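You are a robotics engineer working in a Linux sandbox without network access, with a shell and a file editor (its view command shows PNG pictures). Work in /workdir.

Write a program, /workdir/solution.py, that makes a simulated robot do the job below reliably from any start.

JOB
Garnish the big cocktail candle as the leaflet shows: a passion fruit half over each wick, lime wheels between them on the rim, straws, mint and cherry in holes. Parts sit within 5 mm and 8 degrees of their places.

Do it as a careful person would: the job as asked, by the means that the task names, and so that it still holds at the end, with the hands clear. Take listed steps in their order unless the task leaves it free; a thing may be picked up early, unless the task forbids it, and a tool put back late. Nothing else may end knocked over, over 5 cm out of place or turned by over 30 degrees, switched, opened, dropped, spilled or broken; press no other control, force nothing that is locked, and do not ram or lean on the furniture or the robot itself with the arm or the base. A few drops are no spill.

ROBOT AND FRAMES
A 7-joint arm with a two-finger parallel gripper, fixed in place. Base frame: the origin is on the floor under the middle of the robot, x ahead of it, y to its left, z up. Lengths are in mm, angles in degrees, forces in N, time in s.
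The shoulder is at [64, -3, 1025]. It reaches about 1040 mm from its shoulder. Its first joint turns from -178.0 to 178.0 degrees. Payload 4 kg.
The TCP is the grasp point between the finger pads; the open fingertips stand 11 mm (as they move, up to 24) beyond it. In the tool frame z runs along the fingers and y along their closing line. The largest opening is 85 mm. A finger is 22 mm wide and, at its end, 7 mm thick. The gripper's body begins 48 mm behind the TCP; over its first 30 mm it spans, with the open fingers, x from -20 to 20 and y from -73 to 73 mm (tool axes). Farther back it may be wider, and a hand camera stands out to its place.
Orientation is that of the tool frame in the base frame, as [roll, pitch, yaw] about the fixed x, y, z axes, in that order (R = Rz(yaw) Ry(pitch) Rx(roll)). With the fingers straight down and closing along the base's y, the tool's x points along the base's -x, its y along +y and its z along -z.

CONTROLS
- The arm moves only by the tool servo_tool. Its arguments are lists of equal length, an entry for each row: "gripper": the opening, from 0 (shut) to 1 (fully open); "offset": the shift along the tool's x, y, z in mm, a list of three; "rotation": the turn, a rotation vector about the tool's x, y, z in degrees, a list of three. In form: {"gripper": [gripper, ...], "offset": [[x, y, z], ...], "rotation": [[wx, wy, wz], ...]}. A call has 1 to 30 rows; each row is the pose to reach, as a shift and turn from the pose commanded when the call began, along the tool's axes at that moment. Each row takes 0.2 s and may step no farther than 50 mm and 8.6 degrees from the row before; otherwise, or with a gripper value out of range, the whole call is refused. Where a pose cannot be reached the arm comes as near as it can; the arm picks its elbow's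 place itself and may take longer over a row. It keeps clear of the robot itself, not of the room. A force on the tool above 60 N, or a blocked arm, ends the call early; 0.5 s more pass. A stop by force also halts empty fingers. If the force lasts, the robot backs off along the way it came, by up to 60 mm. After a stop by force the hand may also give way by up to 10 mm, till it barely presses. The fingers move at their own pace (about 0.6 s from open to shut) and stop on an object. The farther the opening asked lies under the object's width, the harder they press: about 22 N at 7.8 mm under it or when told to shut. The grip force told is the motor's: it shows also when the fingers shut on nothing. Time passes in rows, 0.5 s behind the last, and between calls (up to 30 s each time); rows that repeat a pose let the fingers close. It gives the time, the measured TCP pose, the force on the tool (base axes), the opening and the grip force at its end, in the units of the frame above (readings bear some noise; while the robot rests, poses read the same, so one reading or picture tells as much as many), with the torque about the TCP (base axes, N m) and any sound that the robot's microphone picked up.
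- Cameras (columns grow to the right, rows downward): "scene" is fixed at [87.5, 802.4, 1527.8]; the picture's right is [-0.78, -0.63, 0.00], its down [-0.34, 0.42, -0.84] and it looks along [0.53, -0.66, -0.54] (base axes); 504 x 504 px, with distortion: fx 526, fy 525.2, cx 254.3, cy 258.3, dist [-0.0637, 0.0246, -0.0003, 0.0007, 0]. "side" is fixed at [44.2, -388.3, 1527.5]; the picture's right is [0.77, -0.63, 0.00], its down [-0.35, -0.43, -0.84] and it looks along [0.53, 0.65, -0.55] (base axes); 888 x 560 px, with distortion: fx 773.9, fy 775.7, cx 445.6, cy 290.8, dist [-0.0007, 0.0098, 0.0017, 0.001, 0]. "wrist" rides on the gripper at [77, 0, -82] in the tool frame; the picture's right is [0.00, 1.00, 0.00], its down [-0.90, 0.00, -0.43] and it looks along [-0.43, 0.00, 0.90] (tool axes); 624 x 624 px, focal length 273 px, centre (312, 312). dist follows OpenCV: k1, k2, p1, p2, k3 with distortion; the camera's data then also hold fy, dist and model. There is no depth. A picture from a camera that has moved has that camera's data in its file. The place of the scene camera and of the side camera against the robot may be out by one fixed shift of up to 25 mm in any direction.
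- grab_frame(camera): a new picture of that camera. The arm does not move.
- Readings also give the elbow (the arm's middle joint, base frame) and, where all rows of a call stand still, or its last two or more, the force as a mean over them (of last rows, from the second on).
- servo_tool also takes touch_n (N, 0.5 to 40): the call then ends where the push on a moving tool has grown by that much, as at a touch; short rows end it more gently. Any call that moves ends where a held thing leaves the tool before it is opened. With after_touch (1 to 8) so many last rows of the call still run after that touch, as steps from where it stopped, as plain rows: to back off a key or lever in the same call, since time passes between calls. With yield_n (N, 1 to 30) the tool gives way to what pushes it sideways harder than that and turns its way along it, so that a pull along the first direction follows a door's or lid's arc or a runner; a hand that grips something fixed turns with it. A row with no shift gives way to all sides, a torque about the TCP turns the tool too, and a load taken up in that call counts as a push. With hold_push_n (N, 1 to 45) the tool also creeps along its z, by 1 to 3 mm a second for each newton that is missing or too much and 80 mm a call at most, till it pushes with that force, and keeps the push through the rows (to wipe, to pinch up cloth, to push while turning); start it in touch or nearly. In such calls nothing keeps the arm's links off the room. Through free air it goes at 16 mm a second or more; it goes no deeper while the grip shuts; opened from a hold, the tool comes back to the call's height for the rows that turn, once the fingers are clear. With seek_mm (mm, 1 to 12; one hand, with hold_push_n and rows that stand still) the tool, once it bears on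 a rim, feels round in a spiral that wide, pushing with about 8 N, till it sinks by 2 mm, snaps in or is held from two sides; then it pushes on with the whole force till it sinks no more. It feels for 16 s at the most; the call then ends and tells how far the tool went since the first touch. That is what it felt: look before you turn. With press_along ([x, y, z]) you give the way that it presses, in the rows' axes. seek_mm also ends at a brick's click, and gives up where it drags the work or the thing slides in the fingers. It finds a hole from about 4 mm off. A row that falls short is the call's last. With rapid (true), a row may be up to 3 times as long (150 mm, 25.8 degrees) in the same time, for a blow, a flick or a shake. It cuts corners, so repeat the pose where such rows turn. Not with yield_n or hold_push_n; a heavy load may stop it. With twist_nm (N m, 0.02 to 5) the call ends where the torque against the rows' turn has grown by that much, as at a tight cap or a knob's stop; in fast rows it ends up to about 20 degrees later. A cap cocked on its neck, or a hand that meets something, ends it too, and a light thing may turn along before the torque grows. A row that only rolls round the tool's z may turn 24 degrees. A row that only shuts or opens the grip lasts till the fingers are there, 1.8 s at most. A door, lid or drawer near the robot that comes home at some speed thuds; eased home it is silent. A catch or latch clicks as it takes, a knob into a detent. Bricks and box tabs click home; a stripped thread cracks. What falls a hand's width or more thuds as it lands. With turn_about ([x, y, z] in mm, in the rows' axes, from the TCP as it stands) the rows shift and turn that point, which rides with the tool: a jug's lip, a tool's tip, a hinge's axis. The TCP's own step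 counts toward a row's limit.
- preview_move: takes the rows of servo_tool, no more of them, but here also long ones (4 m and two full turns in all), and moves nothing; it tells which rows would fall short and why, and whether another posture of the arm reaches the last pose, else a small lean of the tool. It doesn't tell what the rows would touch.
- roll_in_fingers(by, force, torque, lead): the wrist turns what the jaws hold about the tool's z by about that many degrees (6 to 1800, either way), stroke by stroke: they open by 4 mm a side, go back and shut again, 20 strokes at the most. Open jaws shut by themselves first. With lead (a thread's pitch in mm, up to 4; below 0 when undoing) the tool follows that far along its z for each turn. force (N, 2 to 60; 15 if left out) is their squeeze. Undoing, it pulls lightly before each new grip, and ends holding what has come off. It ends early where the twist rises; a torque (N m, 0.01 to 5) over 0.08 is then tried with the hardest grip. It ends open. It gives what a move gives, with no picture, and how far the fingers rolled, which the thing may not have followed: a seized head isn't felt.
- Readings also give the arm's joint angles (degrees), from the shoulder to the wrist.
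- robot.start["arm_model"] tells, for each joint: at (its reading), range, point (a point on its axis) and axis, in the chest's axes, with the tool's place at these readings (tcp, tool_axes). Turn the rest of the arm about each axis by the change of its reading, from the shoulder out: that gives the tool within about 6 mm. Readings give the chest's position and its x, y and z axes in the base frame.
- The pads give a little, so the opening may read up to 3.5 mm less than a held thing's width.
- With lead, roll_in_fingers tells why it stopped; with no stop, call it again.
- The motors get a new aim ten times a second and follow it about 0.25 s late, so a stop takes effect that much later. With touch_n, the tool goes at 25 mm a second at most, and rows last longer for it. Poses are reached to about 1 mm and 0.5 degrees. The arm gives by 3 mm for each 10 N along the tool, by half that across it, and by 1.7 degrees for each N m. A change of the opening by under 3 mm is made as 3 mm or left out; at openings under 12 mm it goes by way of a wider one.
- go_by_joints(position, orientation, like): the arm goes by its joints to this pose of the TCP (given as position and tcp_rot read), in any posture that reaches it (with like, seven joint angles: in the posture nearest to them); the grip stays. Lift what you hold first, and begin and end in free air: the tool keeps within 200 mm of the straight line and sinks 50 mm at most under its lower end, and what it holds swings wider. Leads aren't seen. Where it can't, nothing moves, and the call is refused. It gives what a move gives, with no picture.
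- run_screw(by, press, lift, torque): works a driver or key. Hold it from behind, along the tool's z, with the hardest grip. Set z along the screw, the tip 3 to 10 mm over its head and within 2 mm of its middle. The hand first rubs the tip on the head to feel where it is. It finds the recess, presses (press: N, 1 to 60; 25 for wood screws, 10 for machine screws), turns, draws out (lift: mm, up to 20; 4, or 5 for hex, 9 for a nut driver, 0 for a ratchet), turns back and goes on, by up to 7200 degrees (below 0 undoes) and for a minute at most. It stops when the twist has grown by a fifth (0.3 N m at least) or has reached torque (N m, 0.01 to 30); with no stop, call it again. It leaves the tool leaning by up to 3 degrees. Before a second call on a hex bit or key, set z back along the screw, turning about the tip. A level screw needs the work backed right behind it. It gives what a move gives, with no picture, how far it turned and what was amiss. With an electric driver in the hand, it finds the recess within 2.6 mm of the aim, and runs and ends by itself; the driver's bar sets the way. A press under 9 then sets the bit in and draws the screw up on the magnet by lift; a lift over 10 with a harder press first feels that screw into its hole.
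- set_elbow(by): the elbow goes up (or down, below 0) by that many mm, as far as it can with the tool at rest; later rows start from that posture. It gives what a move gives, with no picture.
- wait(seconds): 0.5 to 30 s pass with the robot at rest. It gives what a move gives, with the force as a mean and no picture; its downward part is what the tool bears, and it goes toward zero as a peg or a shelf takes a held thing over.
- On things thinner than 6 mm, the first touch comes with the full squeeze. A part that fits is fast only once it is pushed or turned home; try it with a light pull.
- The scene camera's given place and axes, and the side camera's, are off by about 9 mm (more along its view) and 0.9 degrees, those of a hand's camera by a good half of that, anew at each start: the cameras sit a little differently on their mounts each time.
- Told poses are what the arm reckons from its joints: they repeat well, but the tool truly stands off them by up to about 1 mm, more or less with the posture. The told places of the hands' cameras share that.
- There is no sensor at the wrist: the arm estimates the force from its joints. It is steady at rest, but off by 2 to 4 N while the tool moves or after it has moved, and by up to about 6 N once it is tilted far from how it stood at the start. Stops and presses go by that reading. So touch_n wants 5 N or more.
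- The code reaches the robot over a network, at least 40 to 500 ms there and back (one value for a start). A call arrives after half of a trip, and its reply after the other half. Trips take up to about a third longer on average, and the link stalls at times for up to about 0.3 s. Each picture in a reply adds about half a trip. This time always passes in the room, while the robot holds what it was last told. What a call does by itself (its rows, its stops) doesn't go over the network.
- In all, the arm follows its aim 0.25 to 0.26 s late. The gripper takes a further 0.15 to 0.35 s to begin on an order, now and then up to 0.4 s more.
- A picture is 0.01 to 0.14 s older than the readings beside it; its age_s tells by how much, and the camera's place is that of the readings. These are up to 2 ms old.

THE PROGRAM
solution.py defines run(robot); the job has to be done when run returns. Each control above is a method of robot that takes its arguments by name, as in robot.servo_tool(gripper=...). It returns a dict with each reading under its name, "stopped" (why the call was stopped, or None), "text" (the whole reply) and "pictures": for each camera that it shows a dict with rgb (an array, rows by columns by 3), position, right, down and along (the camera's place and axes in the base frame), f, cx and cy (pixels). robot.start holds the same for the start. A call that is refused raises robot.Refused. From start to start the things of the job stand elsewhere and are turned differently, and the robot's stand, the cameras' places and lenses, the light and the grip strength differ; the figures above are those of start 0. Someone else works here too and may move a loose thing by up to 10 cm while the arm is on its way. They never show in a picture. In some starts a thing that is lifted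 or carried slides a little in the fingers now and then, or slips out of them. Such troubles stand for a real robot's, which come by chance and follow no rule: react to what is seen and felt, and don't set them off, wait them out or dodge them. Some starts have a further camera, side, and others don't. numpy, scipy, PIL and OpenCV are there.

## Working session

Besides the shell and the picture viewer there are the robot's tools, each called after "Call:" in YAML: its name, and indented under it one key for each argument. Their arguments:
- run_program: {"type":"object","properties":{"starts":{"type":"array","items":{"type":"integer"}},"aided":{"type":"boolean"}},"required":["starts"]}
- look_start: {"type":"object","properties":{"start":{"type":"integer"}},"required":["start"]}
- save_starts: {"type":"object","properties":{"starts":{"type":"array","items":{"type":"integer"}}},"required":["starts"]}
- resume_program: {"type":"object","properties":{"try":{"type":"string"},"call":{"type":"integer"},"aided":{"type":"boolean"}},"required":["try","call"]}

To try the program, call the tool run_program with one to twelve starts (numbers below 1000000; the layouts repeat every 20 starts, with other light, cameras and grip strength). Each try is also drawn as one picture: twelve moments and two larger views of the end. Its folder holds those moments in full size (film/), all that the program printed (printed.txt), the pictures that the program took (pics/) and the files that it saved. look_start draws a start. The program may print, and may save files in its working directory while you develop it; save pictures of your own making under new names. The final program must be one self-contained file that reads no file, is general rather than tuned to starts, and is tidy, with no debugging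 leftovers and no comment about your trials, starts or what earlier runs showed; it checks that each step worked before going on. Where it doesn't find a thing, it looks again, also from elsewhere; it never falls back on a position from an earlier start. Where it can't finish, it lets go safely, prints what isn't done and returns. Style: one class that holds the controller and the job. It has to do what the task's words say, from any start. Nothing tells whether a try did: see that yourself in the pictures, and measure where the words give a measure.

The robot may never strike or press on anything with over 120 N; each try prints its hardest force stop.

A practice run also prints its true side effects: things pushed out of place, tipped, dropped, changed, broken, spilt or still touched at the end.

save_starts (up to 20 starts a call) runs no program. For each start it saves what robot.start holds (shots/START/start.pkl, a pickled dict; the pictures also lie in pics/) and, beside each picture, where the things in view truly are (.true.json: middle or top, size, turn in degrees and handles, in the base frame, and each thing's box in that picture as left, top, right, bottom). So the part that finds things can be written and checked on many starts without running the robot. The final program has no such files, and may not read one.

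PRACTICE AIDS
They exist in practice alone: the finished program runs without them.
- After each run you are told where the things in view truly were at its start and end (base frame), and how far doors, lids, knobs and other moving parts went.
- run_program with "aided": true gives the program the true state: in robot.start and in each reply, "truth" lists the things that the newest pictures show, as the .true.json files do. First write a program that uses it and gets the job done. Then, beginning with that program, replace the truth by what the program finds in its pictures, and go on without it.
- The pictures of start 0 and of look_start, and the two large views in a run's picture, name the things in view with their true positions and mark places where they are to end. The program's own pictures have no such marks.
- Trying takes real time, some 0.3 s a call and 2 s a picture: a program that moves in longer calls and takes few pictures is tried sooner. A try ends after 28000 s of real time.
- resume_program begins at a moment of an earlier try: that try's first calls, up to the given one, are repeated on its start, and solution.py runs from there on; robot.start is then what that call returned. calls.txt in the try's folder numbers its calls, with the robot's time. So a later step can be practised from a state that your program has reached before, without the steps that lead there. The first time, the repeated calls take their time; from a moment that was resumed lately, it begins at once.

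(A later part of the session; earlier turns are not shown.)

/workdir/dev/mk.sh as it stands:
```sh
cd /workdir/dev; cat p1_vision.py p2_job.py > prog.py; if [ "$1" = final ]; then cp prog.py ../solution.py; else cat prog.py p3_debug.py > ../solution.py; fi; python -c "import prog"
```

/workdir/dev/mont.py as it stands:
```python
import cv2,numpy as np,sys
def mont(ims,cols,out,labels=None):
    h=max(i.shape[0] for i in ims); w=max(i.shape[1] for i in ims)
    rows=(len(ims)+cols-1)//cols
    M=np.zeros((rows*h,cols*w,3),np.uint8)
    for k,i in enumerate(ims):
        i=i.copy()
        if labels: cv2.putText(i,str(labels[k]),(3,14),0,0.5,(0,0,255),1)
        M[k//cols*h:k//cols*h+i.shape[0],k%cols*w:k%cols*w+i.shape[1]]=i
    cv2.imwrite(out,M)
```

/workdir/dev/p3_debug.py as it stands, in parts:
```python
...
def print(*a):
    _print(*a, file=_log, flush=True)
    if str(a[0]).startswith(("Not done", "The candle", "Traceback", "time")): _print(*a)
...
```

```bash
cd /workdir/dev && cat p3_debug.py && cat d.py && cat t8.py && cat t9.py && ls /workdir /workdir/runs
```

```text
# ---- development wrapper
import pickle as _pk, time as _time, traceback as _tb
np.set_printoptions(precision=1, suppress=True, linewidth=200)
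_log = open("log.txt", "w"); _print = print
def print(*a):
    _print(*a, file=_log, flush=True)
    if str(a[0]).startswith(("Not done", "The candle", "Traceback", "time")): _print(*a)
_N = {"passion fruit half": ("pass", 10.5), "lime wheel": ("lime", 0), "mint sprig": ("mint", 48.5), "cherry pick": ("cher", 40), "straw": ("stri", 55)}
class _Spy:
    def __init__(s, r): s.r = r; s.start = r.start; s.Refused = r.Refused; s.truth = r.start.get("truth"); s.n = 0; s.seen = {}
    def __getattr__(s, k):
        f = getattr(s.r, k)
        def g(**kw):
            o = f(**kw); s.n += 1
            if k == "grab_frame": s.truth = o.get("truth")
            if o.get("stopped"): print("   stop[%d] t=%.0f" % (s.n, o["time"]), o["stopped"], np.array(o["position"]), np.array(o["wrist_force"]), o["finger_gap"])
            return o
        return g
def _err(self, kind, frame, axes=np.eye(3)):
    T = [t for t in (self.robot.truth or []) if t["name"].startswith(_N[kind.name][0])]
    mid = put(frame, _N[kind.name][1] * Z)
    if not T: return "at %s tilt %.1f" % (mid, angle_between(frame[:3, 2], Z))
    t = min(T, key=lambda t: np.linalg.norm(t["centre"] - mid))
    return "err %s tilt %.1f/%s" % ((mid - t["centre"]) @ axes, angle_between(frame[:3, 2], Z), t["tilt"])
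class _Dev(Garnisher):
    k = 0
    def look(self):
        v = super().look(); self.k += 1; v.k = self.k
        _pk.dump(dict(png=cv2.imencode(".png", v.rgb.clip(0, 255).astype(np.uint8))[1], tool=v.tool, camera=v.camera, gap=v.gap, focal=v.focal, centre=v.centre, truth=self.robot.truth, call=self.robot.n,
                      candle=self.candle, bench=self.bench, mount=self.mount, held=self.held and (self.held.kind.name, self.held.pose), seated=[([p is q.place for p in PLACES].index(True), q.pose) for q in self.seated], loose=[(p.kind.name, p.pose) for p in self.loose]), open("v%03d.pkl" % self.k, "wb"))
        for t in self.robot.truth or []:
            if "centre" in t and t["name"][:4] in ("big ", "pick", "frui", "garn"):
                old = self.robot.seen.get(t["name"])
                if old and (np.linalg.norm(np.subtract(old[0], t["centre"])) > 1.8 or abs(old[1] - t["yaw"]) > 1.5): print("   MOVED v%d" % self.k, t["name"], old, t["centre"], t["yaw"])
                self.robot.seen[t["name"]] = (t["centre"], t["yaw"])
        return v
    def calibrate(self):
        super().calibrate(); d = np.linalg.inv(CAMERA_MOUNT) @ self.mount
        print("cal v%d" % self.k, d[:3, 3], turn_of(d[:3, :3]), self.candle[:3, 3], "%.1f" % bearing(self.candle[:3, 0]), [(t["centre"], t["yaw"] - 90) for t in self.robot.truth or [] if t["name"].startswith("big")])
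    def survey(self, *a, **k):
        t = _time.process_time(); r = super().survey(*a, **k); print("survey v%d %.1fs" % (self.k, _time.process_time() - t), " | ".join("%s %.2f %s" % (p.kind.name[:2], p.score, p.pose[:2, 3].round().astype(int)) for p in self.loose)); return r
    def examine(self, part):
        g = super().examine(part); print("examine v%d c%d t=%.0f" % (self.k, self.robot.n, self.reading["time"]), part.kind.name, "%.2f" % part.score, _err(self, part.kind, part.pose), None if g is None else "yaw %.0f tilt %.0f" % (yaw_of(g[:3, :3]), angle_between(g[:3, 2], -Z))); return g
    def grip(self, o):
        super().grip(o)
        if o == 0: print("  shut", self.reading["finger_gap"], self.reading["finger_force"], np.array(self.reading["wrist_force"]))
    def take(self, part, grasp):
        r = super().take(part, grasp); print("  take", r, self.reading["finger_gap"]); return r
    def measure_held(self, view, *a, **k):
        old = self.held.pose; r = super().measure_held(view, *a, **k); c = self.held.kind.pinch
        print("  held v%d %.2f" % (view.k, self.held.score), _err(self, self.held.kind, view.tool @ self.held.pose, view.tool[:3, :3]), "moved", put(self.held.pose, c) - put(old, c), turn_of(self.held.pose[:3, :3] @ old[:3, :3].T), "z %.1f yaw %.0f gap %.1f" % ((view.tool @ self.held.pose)[2, 3] - self.candle[2, 3], yaw_of(view.tool[:3, :3]), view.gap)); return r
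    def track_candle(self, view, *a, **k):
        old = self.candle; r = super().track_candle(view, *a, **k); d = (self.candle - old)[:2, 3]
        if not r or np.linalg.norm(d) > 0.7: print("  track v%d" % view.k, r, d)
        return r
    def sits(self, part, views):
        r = super().sits(part, views); print("  sits v%d" % views[-1].k, r, "%.2f" % part.score, np.array(part.off), _err(self, part.place.kind, self.candle @ part.pose)); return r
def run(robot):
    spy = _Spy(robot); d = _Dev(spy)
    try: d.run()
    except Exception: print(_tb.format_exc())
    print("time", d.reading["time"], "calls", spy.n, "pictures", d.k)
import sys,pickle,glob,time
from prog import *
import prog
from mont import mont
np.set_printoptions(precision=2,suppress=True,linewidth=190)
def up(i,k): return cv2.resize(i,None,fx=k,fy=k,interpolation=cv2.INTER_CUBIC)
def rd(run): return glob.glob('/workdir/runs/%03d_*'%run[0] if 0 else '/workdir/runs/%s*'%run)[0]
def V(run,k):
    p=pickle.load(open(rd(run)+'/v%03d.pkl'%k,'rb')); v=Record(**p); v.rgb=np.float32(cv2.imdecode(p['png'],1)); v.maps={}; v.k=k; return v
def bgr(v): return np.ascontiguousarray(v.rgb[...,::-1].clip(0,255).astype(np.uint8))
KINDS={k.name:k for k in (FRUIT,LIME,MINT,CHERRY,STRAW)}
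def state(v):
    g=Garnisher.__new__(Garnisher); g.candle=v.candle; g.bench=v.bench; g.mount=v.mount; g.opening=v.gap
    g.reading=dict(position=v.tool[:3,3],tcp_rot=Rotation.from_matrix(v.tool[:3,:3]).as_euler('xyz',degrees=True),finger_gap=v.gap)
    g.held=v.held and Record(kind=KINDS[v.held[0]],pose=v.held[1]); g.seated=[Record(place=PLACES[i],pose=p) for i,p in v.seated]; g.loose=[Record(kind=KINDS[n],pose=p) for n,p in v.loose]
    return g
def show(view,shape,T,k=4,r=70,others=(),floor=0):
    mt=match_edges(shape,T,view,2,others,floor); u=project(view,put(T,mt.points)); e=misses(mt,T)
    c=((u.min(0)+u.max(0))/2 if len(u) else project(view,T[:3,3])).astype(int).clip(r,624-r)-r
    im=up(bgr(view)[c[1]:c[1]+2*r,c[0]:c[0]+2*r],k)
    for q,w,x in zip(u,mt.weight,e): cv2.circle(im,tuple(np.round((q-c+0.5)*k-0.5).astype(int).tolist()),1,(255,255,0) if w>0.25 and abs(x)<1 else (0,0,255),-1)
    return im
def crop(v,P,r=60,k=3):
    c=project(v,np.array(P,float)).astype(int).clip(r,624-r)-r; return up(bgr(v)[c[1]:c[1]+2*r,c[0]:c[0]+2*r],k)
N={"passion fruit half": ("pass", 10.5), "lime wheel": ("lime", 0), "mint sprig": ("mint", 48.5), "cherry pick": ("cher", 40), "straw": ("stri", 55)}
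def tr(v,n): return [t for t in v.truth or [] if t['name'].startswith(n)]
def err(v,kind,T):
    mid=put(T,N[kind.name][1]*Z); ts=tr(v,N[kind.name][0])
    return min((mid-t['centre'] for t in ts),key=np.linalg.norm) if ts else mid
from d import *
import re
# in-hand fits from the stored priors
want=sys.argv[1]; ims=[]
for r in sys.argv[2:]:
  for run in sorted(glob.glob('/workdir/runs/%s*'%r)):
    run=run.split('/')[-1]; ks=[int(f[-7:-4]) for f in sorted(glob.glob(rd(run)+'/v???.pkl'))]
    for k in ks:
        p=pickle.load(open(rd(run)+'/v%03d.pkl'%k,'rb'))
        if not p['held'] or not p['held'][0].startswith(want): continue
        v=V(run,k); g=state(v); g.measure_held(v,g.occluders(g.held)); T=v.tool@g.held.pose; kd=g.held.kind
        e=err(v,kd,T)@v.tool[:3,:3]; print(run,k,'%.2f'%g.held.score,e,'tilt %.1f'%angle_between(T[:3,2],Z),'z %.0f'%(T[2,3]-g.candle[2,3]))
        ims.append(show(v,kd.shape,T,2,60,g.occluders(g.held),g.candle[2,3]+1))
mont(ims[:21],7,'a.png')
from d import *
for r,ks in [('007',(10,11)),('007',(73,74)),('007',(67,68))]+[('008_start%d'%s,(10,11,12)) for s in (0,1,3,4)]+[('008_start0',(31,32,33)),('008_start0',(22,23,24))]:
    vs=[V(r,k) for k in ks]; g=state(vs[0]); it=iter(vs); g.look_at=lambda *a: next(it,vs[-1]); g.survey()
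    print(r,ks,' | '.join('%s %.2f %.0f'%(p.kind.name[:2],p.score,np.linalg.norm(err(vs[1],p.kind,p.pose))) for p in g.loose))
/workdir:
dev
pics
runs
shots
solution.py
start0

/workdir/runs:
002_start0
003_start2
004_start2
005_start2
006_start1
006_start11
006_start25
006_start47
006_start6
007_start2
008_start0
008_start1
008_start3
008_start4
```

```bash
cd /workdir/dev && python t8.py mint 007 008; cat ../runs/008_start1/log.txt | head -120
```

```text
007_start2 51 0.80 [ 2.97 -0.08 -1.41] tilt 1.5 z 66
007_start2 52 0.74 [ 3.07  0.09 -1.03] tilt 0.3 z 16
007_start2 53 0.71 [ 4.85 -0.16 -2.23] tilt 1.2 z -26
008_start1 52 0.84 [ 0.7   2.37 -1.27] tilt 1.5 z 66
008_start1 53 0.79 [ 0.43  1.99 -1.88] tilt 0.7 z 16
008_start1 54 0.74 [ 0.68  2.23 -2.28] tilt 0.9 z -27
008_start3 48 0.82 [-0.81  1.9   0.42] tilt 0.9 z 66
008_start3 49 0.77 [-2.53  2.28 -0.62] tilt 3.0 z 18
008_start3 50 0.76 [ 1.05  1.35 -1.33] tilt 1.1 z -27
008_start4 48 0.84 [-0.51  2.22 -0.52] tilt 1.3 z 67
008_start4 49 0.75 [-0.46  2.43 -0.76] tilt 0.5 z 16
008_start4 50 0.72 [ 0.18  2.92 -2.22] tilt 0.7 z -26cat: ../runs/008_start1/log.txt: No such file or directory
```

View /workdir/start0/pics/000_scene.png

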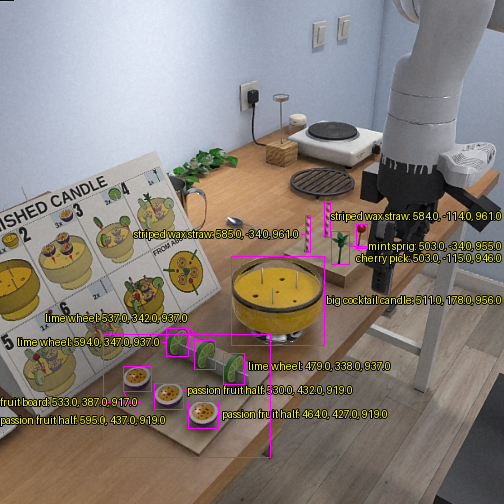

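```bash
cd /workdir/dev && sh mk.sh
```

```text
(no output)
```

Call:
run_program:
  starts: [5,7,8,9,10,12,13,14]
  aided: true

```text
start 5: the program ran to its end; ended at 464 s after 246 calls; force stops 0; side effects: none; picture: runs/009_start5/film.png
truly, at the start (base frame, mm): big cocktail candle middle [646.0, 28.0, 956.0], turned -91.0 degrees; passion fruit half middle [562.0, 340.0, 919.0], turned 8.0 degrees; passion fruit half middle [632.0, 329.0, 919.0], turned -90.0 degrees; passion fruit half middle [698.0, 329.0, 919.0], turned -90.0 degrees; lime wheel middle [574.0, 238.0, 937.0], turned -90.0 degrees; lime wheel middle [632.0, 239.0, 937.0], turned -90.0 degrees; lime wheel middle [690.0, 239.0, 937.0], turned -90.0 degrees; striped wax straw middle [668.0, -153.0, 961.0], turned -100.0 degrees; striped wax straw middle [654.0, -232.0, 961.0], turned -100.0 degrees; cherry pick middle [574.0, -219.0, 946.0], turned -100.0 degrees; mint sprig middle [588.0, -140.0, 955.0], turned -100.0 degrees; pick board middle [622.0, -185.0, 915.0], turned -100.0 degrees
truly, at the end (base frame, mm): big cocktail candle middle [646.0, 28.0, 956.0], turned -91.0 degrees; passion fruit half middle [628.0, -3.0, 989.0], turned -39.0 degrees; passion fruit half middle [683.0, 27.0, 989.0], turned 141.0 degrees; passion fruit half middle [711.0, 328.0, 919.0], turned -92.0 degrees; lime wheel middle [574.0, 238.0, 937.0], turned -90.0 degrees; lime wheel middle [632.0, 239.0, 937.0], turned -90.0 degrees; lime wheel middle [690.0, 239.0, 937.0], turned -90.0 degrees; striped wax straw middle [668.0, -153.0, 961.0], turned -100.0 degrees; striped wax straw middle [654.0, -232.0, 961.0], turned -100.0 degrees; cherry pick middle [574.0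, -219.0, 946.0], turned -100.0 degrees; mint sprig middle [588.0, -140.0, 955.0], turned -100.0 degrees; steel pouring jug middle [959.0, -16.0, 978.0], turned 38.0 degrees; garnish leaflet middle [860.0, 265.0, 1033.0], turned -90.0 degrees; pick board middle [622.0, -185.0, 915.0], turned -100.0 degrees; waxy teaspoon middle [871.0, -175.0, 907.0], turned -1.0 degrees; fruit board middle [632.0, 284.0, 917.0], turned -90.0 degrees
truly, parts that move: kitchen scale tare button slides from 0 (shut) to 2 (open) mm: -0 at the start, -0 to -0 on the way, -0 at the end
Not done: no passion fruit half could be found and taken.
time 464.0 calls 246 pictures 55

start 7: the program ran to its end; ended at 532 s after 382 calls; force stops 0; side effects: none; picture: runs/009_start7/film.png
truly, at the start (base frame, mm): big cocktail candle middle [586.0, 34.0, 956.0], turned -80.0 degrees; passion fruit half middle [513.0, 317.0, 919.0], turned -92.0 degrees; passion fruit half middle [579.0, 315.0, 919.0], turned -92.0 degrees; passion fruit half middle [664.0, 324.0, 919.0], turned 161.0 degrees; lime wheel middle [518.0, 226.0, 937.0], turned -92.0 degrees; lime wheel middle [576.0, 225.0, 937.0], turned -92.0 degrees; lime wheel middle [634.0, 223.0, 937.0], turned -92.0 degrees; striped wax straw middle [641.0, -127.0, 961.0], turned -94.0 degrees; striped wax straw middle [635.0, -207.0, 961.0], turned -94.0 degrees; cherry pick middle [553.0, -202.0, 946.0], turned -94.0 degrees; mint sprig middle [559.0, -122.0, 955.0], turned -94.0 degrees; fruit board middle [578.0, 270.0, 917.0], turned -92.0 degrees
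truly, at the end (base frame, mm): big cocktail candle middle [586.0, 33.0, 956.0], turned -80.0 degrees; passion fruit half middle [620.0, 40.0, 989.0], turned 140.0 degrees; passion fruit half middle [563.0, 61.0, 989.0], turned 121.0 degrees; passion fruit half middle [574.0, 0.0, 989.0], turned 152.0 degrees; lime wheel middle [610.0, 107.0, 1005.0], turned 73.0 degrees; lime wheel middle [637.0, -25.0, 1005.0], turned -47.0 degrees; lime wheel middle [509.0, 19.0, 1005.0], turned 13.0 degrees; striped wax straw middle [612.0, 3.0, 1005.0], turned -71.0 degrees; striped wax straw middle [600.0, 71.0, 1005.0], turned 42.0 degrees; cherry pick middle [546.0, 25.0, 990.0], turned 26.0 degrees; mint sprig middle [588.0, 35.0, 998.0], turned 11.0 degrees; fruit board middle [578.0, 270.0, 917.0], turned -92.0 degrees; garnish leaflet middle [810.0, 265.0, 1033.0], turned -90.0 degrees; pick board middle [598.0, -164.0, 915.0], turned -94.0 degrees; steel pouring jug middle [909.0, -16.0, 978.0], turned 38.0 degrees; waxy teaspoon middle [821.0, -175.0, 907.0], turned -1.0 degrees
truly, parts that move: kitchen scale tare button slides from 0 (shut) to 2 (open) mm: -0 at the start, -0 to -0 on the way, -0 at the end
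The candle is garnished.
time 532.2 calls 382 pictures 69

start 8: the program ran to its end; ended at 584 s after 406 calls; force stops 0; side effects: none; picture: runs/009_start8/film.png
truly, at the start (base frame, mm): big cocktail candle middle [500.0, -51.0, 956.0], turned -90.0 degrees; passion fruit half middle [399.0, 234.0, 919.0], turned -146.0 degrees; passion fruit half middle [481.0, 225.0, 919.0], turned -90.0 degrees; passion fruit half middle [559.0, 219.0, 919.0], turned -59.0 degrees; lime wheel middle [424.0, 135.0, 937.0], turned -90.0 degrees; lime wheel middle [482.0, 135.0, 937.0], turned -90.0 degrees; lime wheel middle [540.0, 135.0, 937.0], turned -90.0 degrees; striped wax straw middle [520.0, -251.0, 961.0], turned -96.0 degrees; striped wax straw middle [512.0, -331.0, 961.0], turned -96.0 degrees; cherry pick middle [430.0, -324.0, 946.0], turned -96.0 degrees; mint sprig middle [438.0, -244.0, 955.0], turned -96.0 degrees; pick board middle [476.0, -287.0, 915.0], turned -96.0 degrees; fruit board middle [482.0, 180.0, 917.0], turned -90.0 degrees
truly, at the end (base frame, mm): big cocktail candle middle [500.0, -51.0, 956.0], turned -90.0 degrees; passion fruit half middle [482.0, -82.0, 989.0], turned -179.0 degrees; passion fruit half middle [536.0, -51.0, 989.0], turned 179.0 degrees; passion fruit half middle [482.0, -19.0, 989.0], turned 155.0 degrees; lime wheel middle [538.0, 16.0, 1005.0], turned 60.0 degrees; lime wheel middle [538.0, -118.0, 1005.0], turned -62.0 degrees; lime wheel middle [422.0, -51.0, 1005.0], turned 0.0 degrees; striped wax straw middle [520.0, -16.0, 1005.0], turned -91.0 degrees; striped wax straw middle [519.0, -85.0, 1005.0], turned 102.0 degrees; cherry pick middle [459.0, -50.0, 990.0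], turned 165.0 degrees; mint sprig middle [498.0, -50.0, 999.0], turned 120.0 degrees; garnish leaflet middle [710.0, 165.0, 1033.0], turned -90.0 degrees; fruit board middle [482.0, 180.0, 917.0], turned -90.0 degrees; steel pouring jug middle [809.0, -116.0, 978.0], turned 38.0 degrees; pick board middle [476.0, -287.0, 915.0], turned -96.0 degrees
truly, parts that move: kitchen scale tare button slides from 0 (shut) to 2 (open) mm: -0 at the start, -0 to -0 on the way, -0 at the end
The candle is garnished.
time 584.4 calls 406 pictures 73

start 9: the program ran to its end; ended at 340 s after 238 calls; force stops 0; side effects: lime is still touched; picture: runs/009_start9/film.png
truly, at the start (base frame, mm): big cocktail candle middle [520.0, 101.0, 956.0], turned -115.0 degrees; passion fruit half middle [464.0, 375.0, 919.0], turned -90.0 degrees; passion fruit half middle [530.0, 375.0, 919.0], turned -90.0 degrees; passion fruit half middle [600.0, 365.0, 919.0], turned -100.0 degrees; lime wheel middle [472.0, 285.0, 937.0], turned -90.0 degrees; lime wheel middle [530.0, 285.0, 937.0], turned -90.0 degrees; lime wheel middle [588.0, 285.0, 937.0], turned -90.0 degrees; striped wax straw middle [555.0, -87.0, 961.0], turned -81.0 degrees; striped wax straw middle [568.0, -165.0, 961.0], turned -81.0 degrees; cherry pick middle [488.0, -180.0, 946.0], turned -81.0 degrees; mint sprig middle [475.0, -101.0, 955.0], turned -81.0 degrees; pick board middle [522.0, -132.0, 915.0], turned -81.0 degrees
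truly, at the end (base frame, mm): big cocktail candle middle [520.0, 101.0, 956.0], turned -115.0 degrees; passion fruit half middle [490.0, 81.0, 989.0], turned 174.0 degrees; passion fruit half middle [553.0, 86.0, 989.0], turned -67.0 degrees; passion fruit half middle [518.0, 137.0, 989.0], turned 35.0 degrees; lime wheel middle [494.0, 96.0, 1196.0], turned 180.0 degrees; lime wheel middle [450.0, 135.0, 1005.0], turned -26.0 degrees; lime wheel middle [526.0, 24.0, 1005.0], turned 95.0 degrees; striped wax straw middle [555.0, -87.0, 961.0], turned -81.0 degrees; striped wax straw middle [568.0, -165.0, 961.0], turned -81.0 degrees; cherry pick middle [488.0, -180.0, 946.0], turned -81.0 degrees; mint sprig middle [475.0, -101.0, 955.0], turned -81.0 degrees; pick board middle [522.0, -132.0, 915.0], turned -81.0 degrees; fruit board middle [530.0, 330.0, 917.0], turned -90.0 degrees; garnish leaflet middle [760.0, 315.0, 1033.0], turned -90.0 degrees
truly, parts that move: kitchen scale tare button slides from 0 (shut) to 2 (open) mm: -0 at the start, -0 to -0 on the way, -0 at the end
Not done: the lime wheel could not be lined up with its place.
time 339.6 calls 238 pictures 55

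start 10: the program ran to its end; ended at 670 s after 456 calls; force stops 0; side effects: none; picture: runs/009_start10/film.png
truly, at the start (base frame, mm): big cocktail candle middle [454.0, 30.0, 956.0], turned -89.0 degrees; passion fruit half middle [414.0, 275.0, 919.0], turned -90.0 degrees; passion fruit half middle [480.0, 275.0, 919.0], turned -90.0 degrees; passion fruit half middle [546.0, 275.0, 919.0], turned -90.0 degrees; lime wheel middle [422.0, 185.0, 937.0], turned -90.0 degrees; lime wheel middle [480.0, 185.0, 937.0], turned -90.0 degrees; lime wheel middle [538.0, 185.0, 937.0], turned -90.0 degrees; striped wax straw middle [538.0, -181.0, 961.0], turned -107.0 degrees; striped wax straw middle [515.0, -257.0, 961.0], turned -107.0 degrees; cherry pick middle [436.0, -235.0, 946.0], turned -107.0 degrees; mint sprig middle [459.0, -158.0, 955.0], turned -107.0 degrees; pick board middle [488.0, -207.0, 915.0], turned -107.0 degrees; fruit board middle [480.0, 230.0, 917.0], turned -90.0 degrees
truly, at the end (base frame, mm): big cocktail candle middle [454.0, 30.0, 956.0], turned -89.0 degrees; passion fruit half middle [489.0, 30.0, 989.0], turned 7.0 degrees; passion fruit half middle [435.0, 60.0, 989.0], turned 114.0 degrees; passion fruit half middle [436.0, -2.0, 989.0], turned -160.0 degrees; lime wheel middle [492.0, 98.0, 1005.0], turned 61.0 degrees; lime wheel middle [376.0, 28.0, 1005.0], turned 2.0 degrees; lime wheel middle [493.0, -37.0, 1005.0], turned -61.0 degrees; striped wax straw middle [474.0, -5.0, 1005.0], turned 121.0 degrees; striped wax straw middle [473.0, 65.0, 1005.0], turned 29.0 degrees; cherry pick middle [415.0, 29.0, 990.0], turned -6.0 degrees; mint sprig middle [451.0, 27.0, 998.0], turned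 -120.0 degrees; fruit board middle [480.0, 229.0, 917.0], turned -90.0 degrees; garnish leaflet middle [710.0, 215.0, 1033.0], turned -90.0 degrees; pick board middle [488.0, -207.0, 915.0], turned -107.0 degrees; steel pouring jug middle [809.0, -66.0, 978.0], turned 38.0 degrees
truly, parts that move: kitchen scale tare button slides from 0 (shut) to 2 (open) mm: -0 at the start, -0 to -0 on the way, -0 at the end
The candle is garnished.
time 670.2 calls 456 pictures 82

start 12: the program ran to its end; ended at 228 s after 160 calls; force stops 0; side effects: lime is still touched; picture: runs/009_start12/film.png
truly, at the start (base frame, mm): big cocktail candle middle [576.0, -16.0, 956.0], turned 71.0 degrees; passion fruit half middle [514.0, 275.0, 919.0], turned -90.0 degrees; passion fruit half middle [580.0, 275.0, 919.0], turned -90.0 degrees; passion fruit half middle [646.0, 275.0, 919.0], turned -90.0 degrees; lime wheel middle [522.0, 185.0, 937.0], turned -90.0 degrees; lime wheel middle [580.0, 185.0, 937.0], turned -90.0 degrees; lime wheel middle [638.0, 185.0, 937.0], turned -90.0 degrees; striped wax straw middle [593.0, -175.0, 961.0], turned -84.0 degrees; striped wax straw middle [601.0, -254.0, 961.0], turned -84.0 degrees; cherry pick middle [520.0, -264.0, 946.0], turned -84.0 degrees; mint sprig middle [512.0, -184.0, 955.0], turned -84.0 degrees; pick board middle [557.0, -219.0, 915.0], turned -84.0 degrees
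truly, at the end (base frame, mm): big cocktail candle middle [576.0, -16.0, 956.0], turned 71.0 degrees; passion fruit half middle [543.0, -4.0, 989.0], turned -11.0 degrees; passion fruit half middle [604.0, 8.0, 989.0], turned 6.0 degrees; passion fruit half middle [583.0, -51.0, 989.0], turned 91.0 degrees; lime wheel middle [522.0, 185.0, 937.0], turned -90.0 degrees; lime wheel middle [557.0, -9.0, 1193.0], turned -180.0 degrees; lime wheel middle [638.0, 185.0, 937.0], turned -90.0 degrees; striped wax straw middle [593.0, -175.0, 961.0], turned -84.0 degrees; striped wax straw middle [601.0, -254.0, 961.0], turned -84.0 degrees; cherry pick middle [520.0, -264.0, 946.0], turned -84.0 degrees; mint sprig middle [512.0, -184.0, 955.0], turned -84.0 degrees; pick board middle [557.0, -219.0, 915.0], turned -84.0 degrees; fruit board middle [580.0, 230.0, 917.0], turned -90.0 degrees; garnish leaflet middle [822.0, 215.0, 1033.0], turned -90.0 degrees
truly, parts that move: kitchen scale tare button slides from 0 (shut) to 2 (open) mm: -0 at the start, -0 to -0 on the way, -0 at the end
Not done: the lime wheel could not be lined up with its place.
time 227.5 calls 160 pictures 41

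start 13: the program ran to its end; ended at 461 s after 277 calls; force stops 0; side effects: lime is still touched; picture: runs/009_start13/film.png
truly, at the start (base frame, mm): big cocktail candle middle [555.0, 14.0, 956.0], turned 180.0 degrees; passion fruit half middle [527.0, 298.0, 919.0], turned -94.0 degrees; passion fruit half middle [592.0, 293.0, 919.0], turned -94.0 degrees; passion fruit half middle [658.0, 288.0, 919.0], turned -94.0 degrees; lime wheel middle [528.0, 207.0, 937.0], turned -94.0 degrees; lime wheel middle [586.0, 203.0, 937.0], turned -94.0 degrees; lime wheel middle [644.0, 199.0, 937.0], turned -94.0 degrees; striped wax straw middle [623.0, -180.0, 961.0], turned -95.0 degrees; striped wax straw middle [617.0, -260.0, 961.0], turned -95.0 degrees; cherry pick middle [535.0, -254.0, 946.0], turned -95.0 degrees; mint sprig middle [542.0, -174.0, 955.0], turned -95.0 degrees; pick board middle [580.0, -216.0, 915.0], turned -95.0 degrees
truly, at the end (base frame, mm): big cocktail candle middle [555.0, 14.0, 956.0], turned 180.0 degrees; passion fruit half middle [586.0, 32.0, 989.0], turned 5.0 degrees; passion fruit half middle [554.0, -23.0, 989.0], turned -137.0 degrees; passion fruit half middle [524.0, 32.0, 989.0], turned 110.0 degrees; lime wheel middle [487.0, -24.0, 1005.0], turned 29.0 degrees; lime wheel middle [556.0, 92.0, 1005.0], turned -92.0 degrees; lime wheel middle [782.0, 137.0, 1114.0], turned 180.0 degrees; striped wax straw middle [623.0, -180.0, 961.0], turned -95.0 degrees; striped wax straw middle [617.0, -260.0, 961.0], turned -95.0 degrees; cherry pick middle [535.0, -254.0, 946.0], turned -95.0 degrees; mint sprig middle [542.0, -174.0, 955.0], turned -95.0 degrees; garnish leaflet middle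 [810.0, 215.0, 1033.0], turned -90.0 degrees; cardboard wick holder middle [1058.0, 184.0, 1066.0], turned -90.0 degrees; steel pouring jug middle [909.0, -66.0, 978.0], turned 38.0 degrees; cocktail glass candle middle [1056.0, 183.0, 1003.0], turned -90.0 degrees; fruit board middle [589.0, 248.0, 917.0], turned -94.0 degrees
truly, parts that move: kitchen scale tare button slides from 0 (shut) to 2 (open) mm: -0 at the start, -0 to -0 on the way, -0 at the end
Not done: the candle was not found.
time 460.5 calls 277 pictures 70

start 14: the program ran to its end; ended at 368 s after 242 calls; force stops 0; side effects: none; picture: runs/009_start14/film.png
truly, at the start (base frame, mm): big cocktail candle middle [568.0, 77.0, 956.0], turned -93.0 degrees; passion fruit half middle [514.0, 375.0, 919.0], turned -90.0 degrees; passion fruit half middle [580.0, 375.0, 919.0], turned -90.0 degrees; passion fruit half middle [665.0, 394.0, 919.0], turned -68.0 degrees; lime wheel middle [522.0, 285.0, 937.0], turned -90.0 degrees; lime wheel middle [580.0, 285.0, 937.0], turned -90.0 degrees; lime wheel middle [638.0, 285.0, 937.0], turned -90.0 degrees; striped wax straw middle [637.0, -100.0, 961.0], turned -95.0 degrees; striped wax straw middle [630.0, -180.0, 961.0], turned -95.0 degrees; cherry pick middle [549.0, -174.0, 946.0], turned -95.0 degrees; mint sprig middle [556.0, -94.0, 955.0], turned -95.0 degrees; pick board middle [594.0, -137.0, 915.0], turned -95.0 degrees
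truly, at the end (base frame, mm): big cocktail candle middle [568.0, 77.0, 956.0], turned -93.0 degrees; passion fruit half middle [604.0, 75.0, 989.0], turned 178.0 degrees; passion fruit half middle [548.0, 47.0, 989.0], turned -155.0 degrees; passion fruit half middle [665.0, 394.0, 919.0], turned -68.0 degrees; lime wheel middle [522.0, 285.0, 937.0], turned -90.0 degrees; lime wheel middle [580.0, 285.0, 937.0], turned -90.0 degrees; lime wheel middle [638.0, 285.0, 937.0], turned -90.0 degrees; striped wax straw middle [637.0, -100.0, 961.0], turned -95.0 degrees; striped wax straw middle [630.0, -180.0, 961.0], turned -95.0 degrees; cherry pick middle [549.0, -174.0, 946.0], turned -95.0 degrees; mint sprig middle [556.0, -94.0, 955.0], turned -95.0 degrees; steel pouring jug middle [909.0, 34.0, 978.0], turned 38.0 degrees; garnish leaflet middle [810.0, 315.0, 1033.0], turned -90.0 degrees; pick board middle [594.0, -137.0, 915.0], turned -95.0 degrees; waxy teaspoon middle [821.0, -125.0, 907.0], turned -1.0 degrees; fruit board middle [580.0, 330.0, 917.0], turned -90.0 degrees
truly, parts that move: kitchen scale tare button slides from 0 (shut) to 2 (open) mm: -0 at the start, -0 to -0 on the way, -0 at the end
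Not done: no passion fruit half could be found and taken.
time 367.5 calls 242 pictures 55
```

```bash
cd /workdir/runs; for s in 5 14; do echo == $s; cut -c1-260 009_start$s/log.txt; done
```

```text
== 5
cal v9 [ 1.2 -0.5 -3.2] [0.6 0.3 0.1] [646.4  28.  978.1] 179.3 [([646.0, 28.0, 956.0], -181.0)]
survey v12 2.3s pa 0.91 [564 339] | pa 0.91 [633 328] | pa 0.88 [699 328] | li 0.90 [692 238] | li 0.88 [634 238] | li 0.80 [576 237] | mi 0.63 [ 589 -136] | ch 0.76 [ 574 -221] | st 0.71 [ 670 -152] | st 0.66 [ 656 -231]
examine v14 c29 t=57 passion fruit half 0.82 err [0.1 1.2 1.5] tilt 0.4/0 yaw 298 tilt 0
  shut 40.5 26.7 [-0.5 -0.3  2.1]
  take True 40.5
  held v15 0.89 err [-0.4 -0.1 -1.1] tilt 0.7/1 moved [-1.   0.7  0.9] [-0.5 -0.1  0.6] z 56.6 yaw 249 gap 40.5
  held v16 0.91 err [ 0.4 -0.1 -1.6] tilt 1.1/0 moved [ 0.6  0.  -0.7] [-0.2  1.   0.2] z 2.0 yaw 249 gap 40.5
  sits v17 True 0.85 [1.8 1.3] err [ 0.  -0.5 -0.4] tilt 0.0/0
examine v19 c60 t=118 passion fruit half 0.82 err [-0.8  0.1  1. ] tilt 0.4/0 yaw 314 tilt 0
  shut 41.7 26.9 [-0.5 -0.1  0.5]
  take True 41.7
  held v20 0.88 err [-0.7  0.3 -0.7] tilt 0.5/1 moved [-1.2 -0.6  0.5] [0.3 0.3 0.3] z 54.2 yaw 184 gap 41.7
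  held v21 0.91 err [ 0.3 -0.2 -1.3] tilt 1.5/0 moved [ 0.8  0.  -0.9] [-0.1  1.1 -0.2] z 1.7 yaw 184 gap 41.7
  sits v22 True 0.87 [2.3 1.5] err [-0.7  0.1 -0.4] tilt 0.0/0
examine v24 c93 t=183 passion fruit half 0.83 err [-0.3 -0.1 -0.4] tilt 1.3/0 yaw 267 tilt 1
   stop[102] t=207 stopped in row 1: the held thing left the tool; the commanded pose is now the measured one [686.2 325.6 951.4] [-1.6 -2.4  2.8] 0.0
  shut 0.0 21.5 [-1.6 -2.4  2.8]
  take False 55.3
survey v27 2.4s pa 0.85 [712 328] | li 0.82 [692 238] | li 0.80 [633 238] | li 0.78 [576 237] | mi 0.51 [ 588 -136] | st 0.64 [ 670 -152] | st 0.66 [ 655 -232]
examine v29 c117 t=236 passion fruit half 0.88 err [-0.1  0.7  0.6] tilt 1.9/0 yaw 265 tilt 2
  shut 0.0 22.1 [-0.2 -1.5  0.5]
  take False 54.4
survey v32 2.3s pa 0.93 [712 328] | li 0.91 [691 238] | li 0.89 [633 237] | li 0.81 [575 237] | mi 0.64 [ 588 -137] | st 0.70 [ 670 -153] | st 0.68 [ 656 -232]
examine v34 c142 t=282 passion fruit half 0.86 err [ 0.2  0.3 -0.8] tilt 2.1/0 yaw 270 tilt 2
  shut 0.0 22.1 [-0.9 -1.  -0.1]
  take False 54.1
survey v37 2.2s pa 0.89 [712 328] | li 0.87 [691 238] | li 0.89 [633 237] | li 0.83 [575 237] | mi 0.62 [ 588 -136] | st 0.72 [ 670 -152] | st 0.70 [ 656 -232]
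examine v39 c166 t=323 passion fruit half 0.89 err [-0.1  0.7 -0.1] tilt 1.4/0 yaw 270 tilt 1
  shut 0.0 22.6 [ 0.1 -1.1  0.9]
  take False 54.4
survey v42 2.5s pa 0.84 [711 328] | li 0.79 [691 238] | ch 0.88 [ 573 -222] | st 0.72 [ 670 -154] | st 0.70 [ 656 -233]
examine v44 c192 t=368 passion fruit half 0.89 err [ 0.   0.9 -0.8] tilt 1.3/0 yaw 270 tilt 1
  shut 0.0 21.7 [-0.5 -0.6  0.2]
  take False 54.4
survey v47 1.4s li 0.78 [691 238] | li 0.80 [633 238] | ch 0.90 [ 573 -220] | st 0.68 [ 656 -231] | st 0.70 [ 670 -153]
survey v50 2.0s pa 0.91 [712 328] | li 0.92 [633 238] | li 0.83 [691 238] | li 0.86 [575 237] | mi 0.68 [ 588 -137] | ch 0.63 [ 574 -222] | st 0.71 [ 656 -232] | st 0.69 [ 670 -154]
examine v52 c224 t=424 passion fruit half 0.83 err [ 0.4  0.1 -0.5] tilt 1.8/0 yaw 273 tilt 2
  shut 0.0 22.2 [ 0.1 -0.8  0.6]
  take False 55.3
survey v55 4.2s pa 0.68 [711 328] | li 0.74 [633 238] | li 0.75 [575 238] | li 0.66 [691 239]
Not done: no passion fruit half could be found and taken.
time 464.0 calls 246 pictures 55
== 14
cal v9 [-1.2  4.6  9.9] [-0.4 -0.6 -0.3] [567.9  76.9 977.6] 177.2 [([568.0, 77.0, 956.0], -183.0)]
survey v12 2.3s pa 0.92 [580 376] | pa 0.85 [665 395] | pa 0.85 [514 376] | li 0.84 [639 286] | li 0.86 [580 286] | li 0.83 [522 286] | mi 0.83 [556 -90] | ch 0.96 [ 549 -175] | st 0.79 [ 630 -178] | st 0.77 [637 -99]
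examine v14 c29 t=46 passion fruit half 0.85 err [-0.  -0.1 -1.6] tilt 0.5/0 yaw 317 tilt 0
  shut 42.0 29.0 [-0.4  0.6 -0.2]
  take True 42.0
  held v15 0.91 err [0.  0.3 0.4] tilt 0.5/1 moved [ 0.   0.4 -0.6] [-0.2  0.6 -1.3] z 56.5 yaw 242 gap 40.5
  held v16 0.91 err [0.6 0.2 0. ] tilt 1.0/0 moved [ 0.6 -0.  -0.8] [ 0.3  0.9 -1.3] z 0.9 yaw 242 gap 40.5
  sits v17 True 0.84 [1.7 1.5] err [ 0.1 -0.6 -0.9] tilt 0.0/0
examine v19 c60 t=93 passion fruit half 0.80 err [-0.5  0.1 -0.9] tilt 1.0/0 yaw 271 tilt 1
  shut 40.5 29.0 [ 1.   0.5 -0.3]
  take True 40.5
  held v20 0.89 err [-0.2 -0.  -0. ] tilt 1.4/1 moved [-0.5 -0.8 -0.4] [ 0.7  1.3 -1.3] z 56.0 yaw 177 gap 40.5
  held v21 0.91 err [ 0.9 -0.1 -0. ] tilt 1.0/0 moved [ 0.6 -0.  -0.7] [-0.3  0.9 -0.7] z 0.9 yaw 178 gap 40.5
  sits v22 True 0.90 [1.8 1.4] err [-0.4  0.  -0.9] tilt 0.0/0
examine v24 c91 t=139 passion fruit half 0.90 err [ 0.   0.2 -0.8] tilt 1.3/0 yaw 271 tilt 1
  shut 0.0 20.9 [1.3 0.5 0.7]
  take False 55.3
survey v27 2.4s pa 0.91 [665 394] | li 0.88 [639 285] | li 0.84 [580 285] | li 0.85 [523 285] | mi 0.86 [557 -90] | ch 0.92 [ 549 -175] | st 0.77 [ 638 -100] | st 0.76 [ 630 -178]
examine v29 c115 t=179 passion fruit half 0.84 err [-0.2  0.1 -0.9] tilt 1.5/0 yaw 267 tilt 2
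  shut 0.0 21.1 [0.9 0.9 0.8]
  take False 54.7
survey v32 2.7s pa 0.84 [665 394] | li 0.90 [581 285] | li 0.85 [639 285] | li 0.85 [523 285] | mi 0.84 [557 -90] | ch 0.93 [ 548 -175] | st 0.79 [ 630 -179] | st 0.77 [637 -99]
examine v34 c139 t=215 passion fruit half 0.83 err [-0.2  0.1 -0.9] tilt 1.6/0 yaw 271 tilt 2
  shut 0.0 23.8 [0.5 1.6 0.1]
  take False 55.3
survey v37 2.4s pa 0.86 [665 394] | li 0.88 [639 285] | li 0.89 [581 285] | li 0.83 [523 285] | mi 0.84 [557 -90] | ch 0.93 [ 549 -176] | st 0.80 [ 630 -179] | st 0.75 [637 -99]
examine v39 c164 t=252 passion fruit half 0.83 err [-0.3  0.  -0.3] tilt 1.0/0 yaw 274 tilt 1
  shut 0.0 23.2 [0.3 0.4 0. ]
  take False 54.1
survey v42 2.9s pa 0.89 [665 394] | li 0.89 [523 285] | li 0.84 [638 285] | li 0.81 [580 286] | mi 0.81 [556 -90] | st 0.75 [637 -99]
examine v44 c189 t=289 passion fruit half 0.85 err [-0.1 -0.1 -0.1] tilt 1.3/0 yaw 272 tilt 1
  shut 0.0 23.4 [-0.3  0.3 -0.1]
  take False 54.4
survey v47 1.5s li 0.82 [580 285] | li 0.81 [638 285] | st 0.72 [ 630 -179] | st 0.72 [ 637 -100]
survey v50 2.0s pa 0.87 [665 394] | li 0.86 [522 285] | li 0.81 [580 285] | li 0.80 [638 285] | mi 0.86 [556 -90] | ch 0.84 [ 548 -175] | st 0.78 [ 629 -178] | st 0.78 [ 637 -100]
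examine v52 c220 t=333 passion fruit half 0.82 err [-0.2  0.2 -0.6] tilt 1.2/0 yaw 273 tilt 1
  shut 0.0 23.3 [-0.3  0.8  0.2]
  take False 54.1
survey v55 3.1s pa 0.88 [665 394] | li 0.70 [639 285] | st 0.75 [ 637 -100]
Not done: no passion fruit half could be found and taken.
time 367.5 calls 242 pictures 55
```

```bash
cd /workdir/runs; for s in 9 12 13; do echo == $s; cut -c1-220 009_start$s/log.txt | tail -22; done
```

```text
== 9
examine v35 c160 t=237 lime wheel 0.93 err [-0.3  1.1 -1.3] tilt 0.5/0 yaw 90 tilt 0
  shut 6.6 43.8 [ 1.3 -0.2 -1. ]
  take True 6.6
  held v36 0.87 err [-0.3 -0.3  1.4] tilt 0.4/0 moved [-0.2  0.   0.2] [0.2 0.1 0.4] z 89.0 yaw 275 gap 6.6
  track v36 True [-0.5 -0.8]
  held v37 0.82 err [ 0.4 -1.   1.1] tilt 0.4/0 moved [-0.1 -0.   0. ] [-0.1  0.1  0. ] z 64.3 yaw 275 gap 6.6
  held v38 0.84 err [ 0.  -0.5  1.3] tilt 0.4/1 moved [-0.1 -0.1  0.1] [-0.3  0.2  0.4] z 26.1 yaw 275 gap 6.6
  sits v39 True 0.99 [0.9 0.5] err [-0.4  0.5 -0.4] tilt 0.0/4
examine v41 c198 t=290 lime wheel 0.91 err [-1.2 -0.  -0.6] tilt 0.4/0 yaw 270 tilt 0
  shut 6.6 43.5 [ 0.6  0.2 -0.2]
  take True 6.6
  held v42 0.84 err [-0.3 -0.9  1. ] tilt 0.5/0 moved [-0.1  0.6  0.1] [ 0.5  0.  -1.3] z 88.4 yaw 215 gap 6.6
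  track v42 False [0. 0.]
  track v46 True [ 0.9 -1.2]
  held v47 0.87 err [-0.8 -1.2  1.6] tilt 0.3/1 moved [-0.1  0.1  0.1] [-0.1  0.1 -0. ] z 87.8 yaw 214 gap 6.6
  track v47 False [0. 0.]
  track v50 True [-0.8 -0.4]
  held v51 0.85 err [-1.3 -0.9  0.9] tilt 0.1/1 moved [-0.1 -0.   0.1] [0.1 0.1 0.1] z 88.6 yaw 214 gap 6.6
  track v51 False [0. 0.]
  track v55 True [0.7 0.7]
Not done: the lime wheel could not be lined up with its place.
time 339.6 calls 238 pictures 55
== 12
  take True 42.5
  held v20 0.83 err [-0.4 -0.  -1.1] tilt 1.1/1 moved [-0.8  0.4  0. ] [-0.8 -0.9  0.8] z 55.9 yaw 156 gap 42.5
  held v21 0.82 err [ 0.8  0.2 -1.6] tilt 1.5/0 moved [ 0.8  0.  -0.9] [0.3 1.3 1. ] z 1.5 yaw 156 gap 42.5
  sits v22 True 0.80 [0.8 1.3] err [-0.9 -0.2  0.2] tilt 0.0/0
examine v24 c92 t=136 passion fruit half 0.81 err [0.  0.5 0. ] tilt 0.6/0 yaw 90 tilt 1
  shut 40.3 21.4 [ 0.2 -1.6  3.4]
  take True 40.3
  held v25 0.89 err [-0.5  0.2 -1.5] tilt 0.7/0 moved [-0.   0.1 -0.8] [0.1 0.9 1. ] z 57.3 yaw 271 gap 40.3
  held v26 0.88 err [ 0.6 -0.1 -1.8] tilt 1.1/0 moved [ 0.9  0.  -1.1] [0.1 1.  0.4] z 1.6 yaw 271 gap 40.3
  sits v27 True 0.86 [1.6 1.2] err [0.2 0.  0.2] tilt 0.0/0
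examine v29 c124 t=183 lime wheel 0.94 err [-0.   0.1  0.6] tilt 0.3/0 yaw 270 tilt 0
  shut 6.7 21.8 [ 0.8 -0.8 -0.3]
  take True 7.2
  held v30 0.90 err [-0.6  0.2 -2.1] tilt 0.3/0 moved [-0.7  0.5  2. ] [ 0.5 -0.  -0.2] z 78.4 yaw 162 gap 7.2
  track v30 False [0. 0.]
  held v34 0.85 err [-0.4  0.2 -2. ] tilt 0.3/1 moved [0.5 0.4 0.4] [-0.1  0.  -0.8] z 79.3 yaw 161 gap 7.2
  track v34 False [0. 0.]
  track v37 True [ 0.4 -1.1]
  held v38 0.87 err [-0.1 -0.  -1.5] tilt 1.3/0 moved [ 0.1 -0.2 -0.4] [1.4 0.  0.8] z 79.8 yaw 160 gap 7.2
  track v38 False [0. 0.]
Not done: the lime wheel could not be lined up with its place.
time 227.5 calls 160 pictures 41
== 13
  held v32 0.84 err [-0.2  0.8  2.2] tilt 0.2/1 moved [-0.  -0.1  0. ] [-0.1  0.   0.2] z 26.4 yaw 88 gap 6.8
  sits v33 True 0.97 [1.6 0.5] err [-0.5 -0.3 -1.6] tilt 0.0/0
examine v35 c162 t=280 lime wheel 0.91 err [-0.4  1.2 -2.5] tilt 0.5/0 yaw 86 tilt 0
  shut 6.8 34.4 [-3.  -0.1  0.4]
  take True 6.8
  held v36 0.86 err [-1.1 -0.3  3.3] tilt 0.0/0 moved [-0.6 -0.1  0.3] [ 0.1  0.  -0.4] z 88.3 yaw 209 gap 6.8
  held v37 0.93 err [-0.7 -0.1  2.9] tilt 0.1/0 moved [ 0.5 -0.  -0.3] [-0.1 -0.1  0. ] z 65.7 yaw 209 gap 6.8
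   stop[191] t=329 stopped in row 5: the force on the tool changed by as much as was asked; the commanded pose now lies on the row's line, as far along as the tool got [ 486.5  -24.2 1032.7] [-1.3  0.2  0.8] 6.8
  held v38 0.91 err [ 0.3 -0.   1.8] tilt 0.2/0 moved [ 0.3 -0.1  1.8] [-0.1  0.   0.1] z 26.8 yaw 209 gap 6.8
  sits v39 True 0.99 [1.2 0.1] err [ 0.3 -0.1 -1.6] tilt 0.0/5
examine v41 c200 t=341 lime wheel 0.94 err [-0.2 -0.1 -2.1] tilt 0.3/0 yaw 266 tilt 0
  shut 6.8 34.4 [-0.3 -0.2  0.4]
  take True 7.2
  held v42 0.79 err [-0.6 -0.3  2.1] tilt 0.4/0 moved [-0.  -0.4 -0.1] [ 0.1 -0.2  1.7] z 89.5 yaw 150 gap 7.2
  track v42 False [0. 0.]
  held v49 0.88 err [ 0.9 -0.5  0.3] tilt 0.2/0 moved [1.7 0.  3. ] [-0.1 -0.1 -0.2] z 87.3 yaw 151 gap 7.2
  track v49 False [0. 0.]
  track v55 True [ 1.  -0.5]
  held v56 0.90 err [-0.  -1.2  1.7] tilt 0.4/0 moved [-1.5  0.1  1.5] [0.3 0.1 0.1] z 86.9 yaw 151 gap 7.2
  track v56 False [0. 0.]
Not done: the candle was not found.
time 460.5 calls 277 pictures 70
```

```bash
cd /workdir/runs; ls 009_start14 | head -20; sed -n 88,104p 009_start14/calls.txt | cut -c1-400; echo; sed -n 90,106p 009_start5/calls.txt | cut -c1-400; python - <<'E'
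import pickle
s=pickle.load(open('/workdir/shots/0/start.pkl','rb'))
print(s['arm_model']); print(s.keys())
E
```

```text
calls.txt
film
film.png
log.txt
pics
printed.txt
solution.py
v001.pkl
v002.pkl
v003.pkl
v004.pkl
v005.pkl
v006.pkl
v007.pkl
v008.pkl
v009.pkl
v010.pkl
v011.pkl
v012.pkl
v013.pkl
88 137.2 s grab_frame
89 138.1 s servo_tool
90 138.9 s servo_tool
91 139.0 s grab_frame
92 143.9 s servo_tool
93 147.4 s servo_tool
94 148.2 s servo_tool
95 149.1 s servo_tool
96 151.8 s servo_tool
97 153.2 s servo_tool
98 154.3 s servo_tool
99 155.5 s servo_tool
100 157.3 s servo_tool
101 159.2 s servo_tool
102 160.0 s servo_tool
103 161.6 s servo_tool
104 166.1 s servo_tool

90 180.2 s grab_frame
91 181.6 s servo_tool
92 182.8 s servo_tool
93 183.2 s grab_frame
94 189.0 s servo_tool
95 193.9 s servo_tool
96 195.1 s servo_tool
97 196.2 s servo_tool
98 200.2 s servo_tool
99 202.0 s servo_tool
100 203.6 s servo_tool
101 204.8 s servo_tool
102 207.2 s servo_tool
103 209.4 s servo_tool
104 210.6 s servo_tool
105 212.6 s servo_tool
106 217.5 s servo_tool
{'at': [50.07, 3.14, -0.29, 81.28, -0.02, 95.59, 129.52], 'range': [[-175.0, 175.0], [-126.0, 126.0], [-175.0, 175.0], [2.0, 145.0], [-175.0, 175.0], [-117.0, 117.0], [-175.0, 175.0]], 'point': [[60.0, 0.0, -128.4], [64.1, -3.5, 0.0], [76.4, 1.3, 210.1], [78.9, 14.2, 420.1], [206.3, 178.0, 440.4], [273.4, 259.3, 450.7], [273.2, 259.5, 283.3]], 'axis': [[0.0, 0.0, 1.0], [-0.7669, 0.6418, 0.0], [-0.0351, -0.042, -0.9985], [-0.7702, 0.6379, 0.0003], [-0.6349, -0.7665, -0.0973], [-0.7702, 0.6378, 0.0006], [0.0005, -0.0003, 1.0]], 'slides': [False, False, False, False, False, False, False], 'tcp': [273.1, 259.5, 141.2], 'tool_axes': [[-1.0, 0.002, 0.0005], [0.002, 1.0, 0.0003], [-0.0005, 0.0003, -1.0]]}
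dict_keys(['stopped', 'text', 'time', 'position', 'tcp_rot', 'wrist_force', 'torque', 'finger_gap', 'finger_force', 'joint angles', 'elbow', 'chest position', 'chest axes', 'pictures', 'arm_model'])
```

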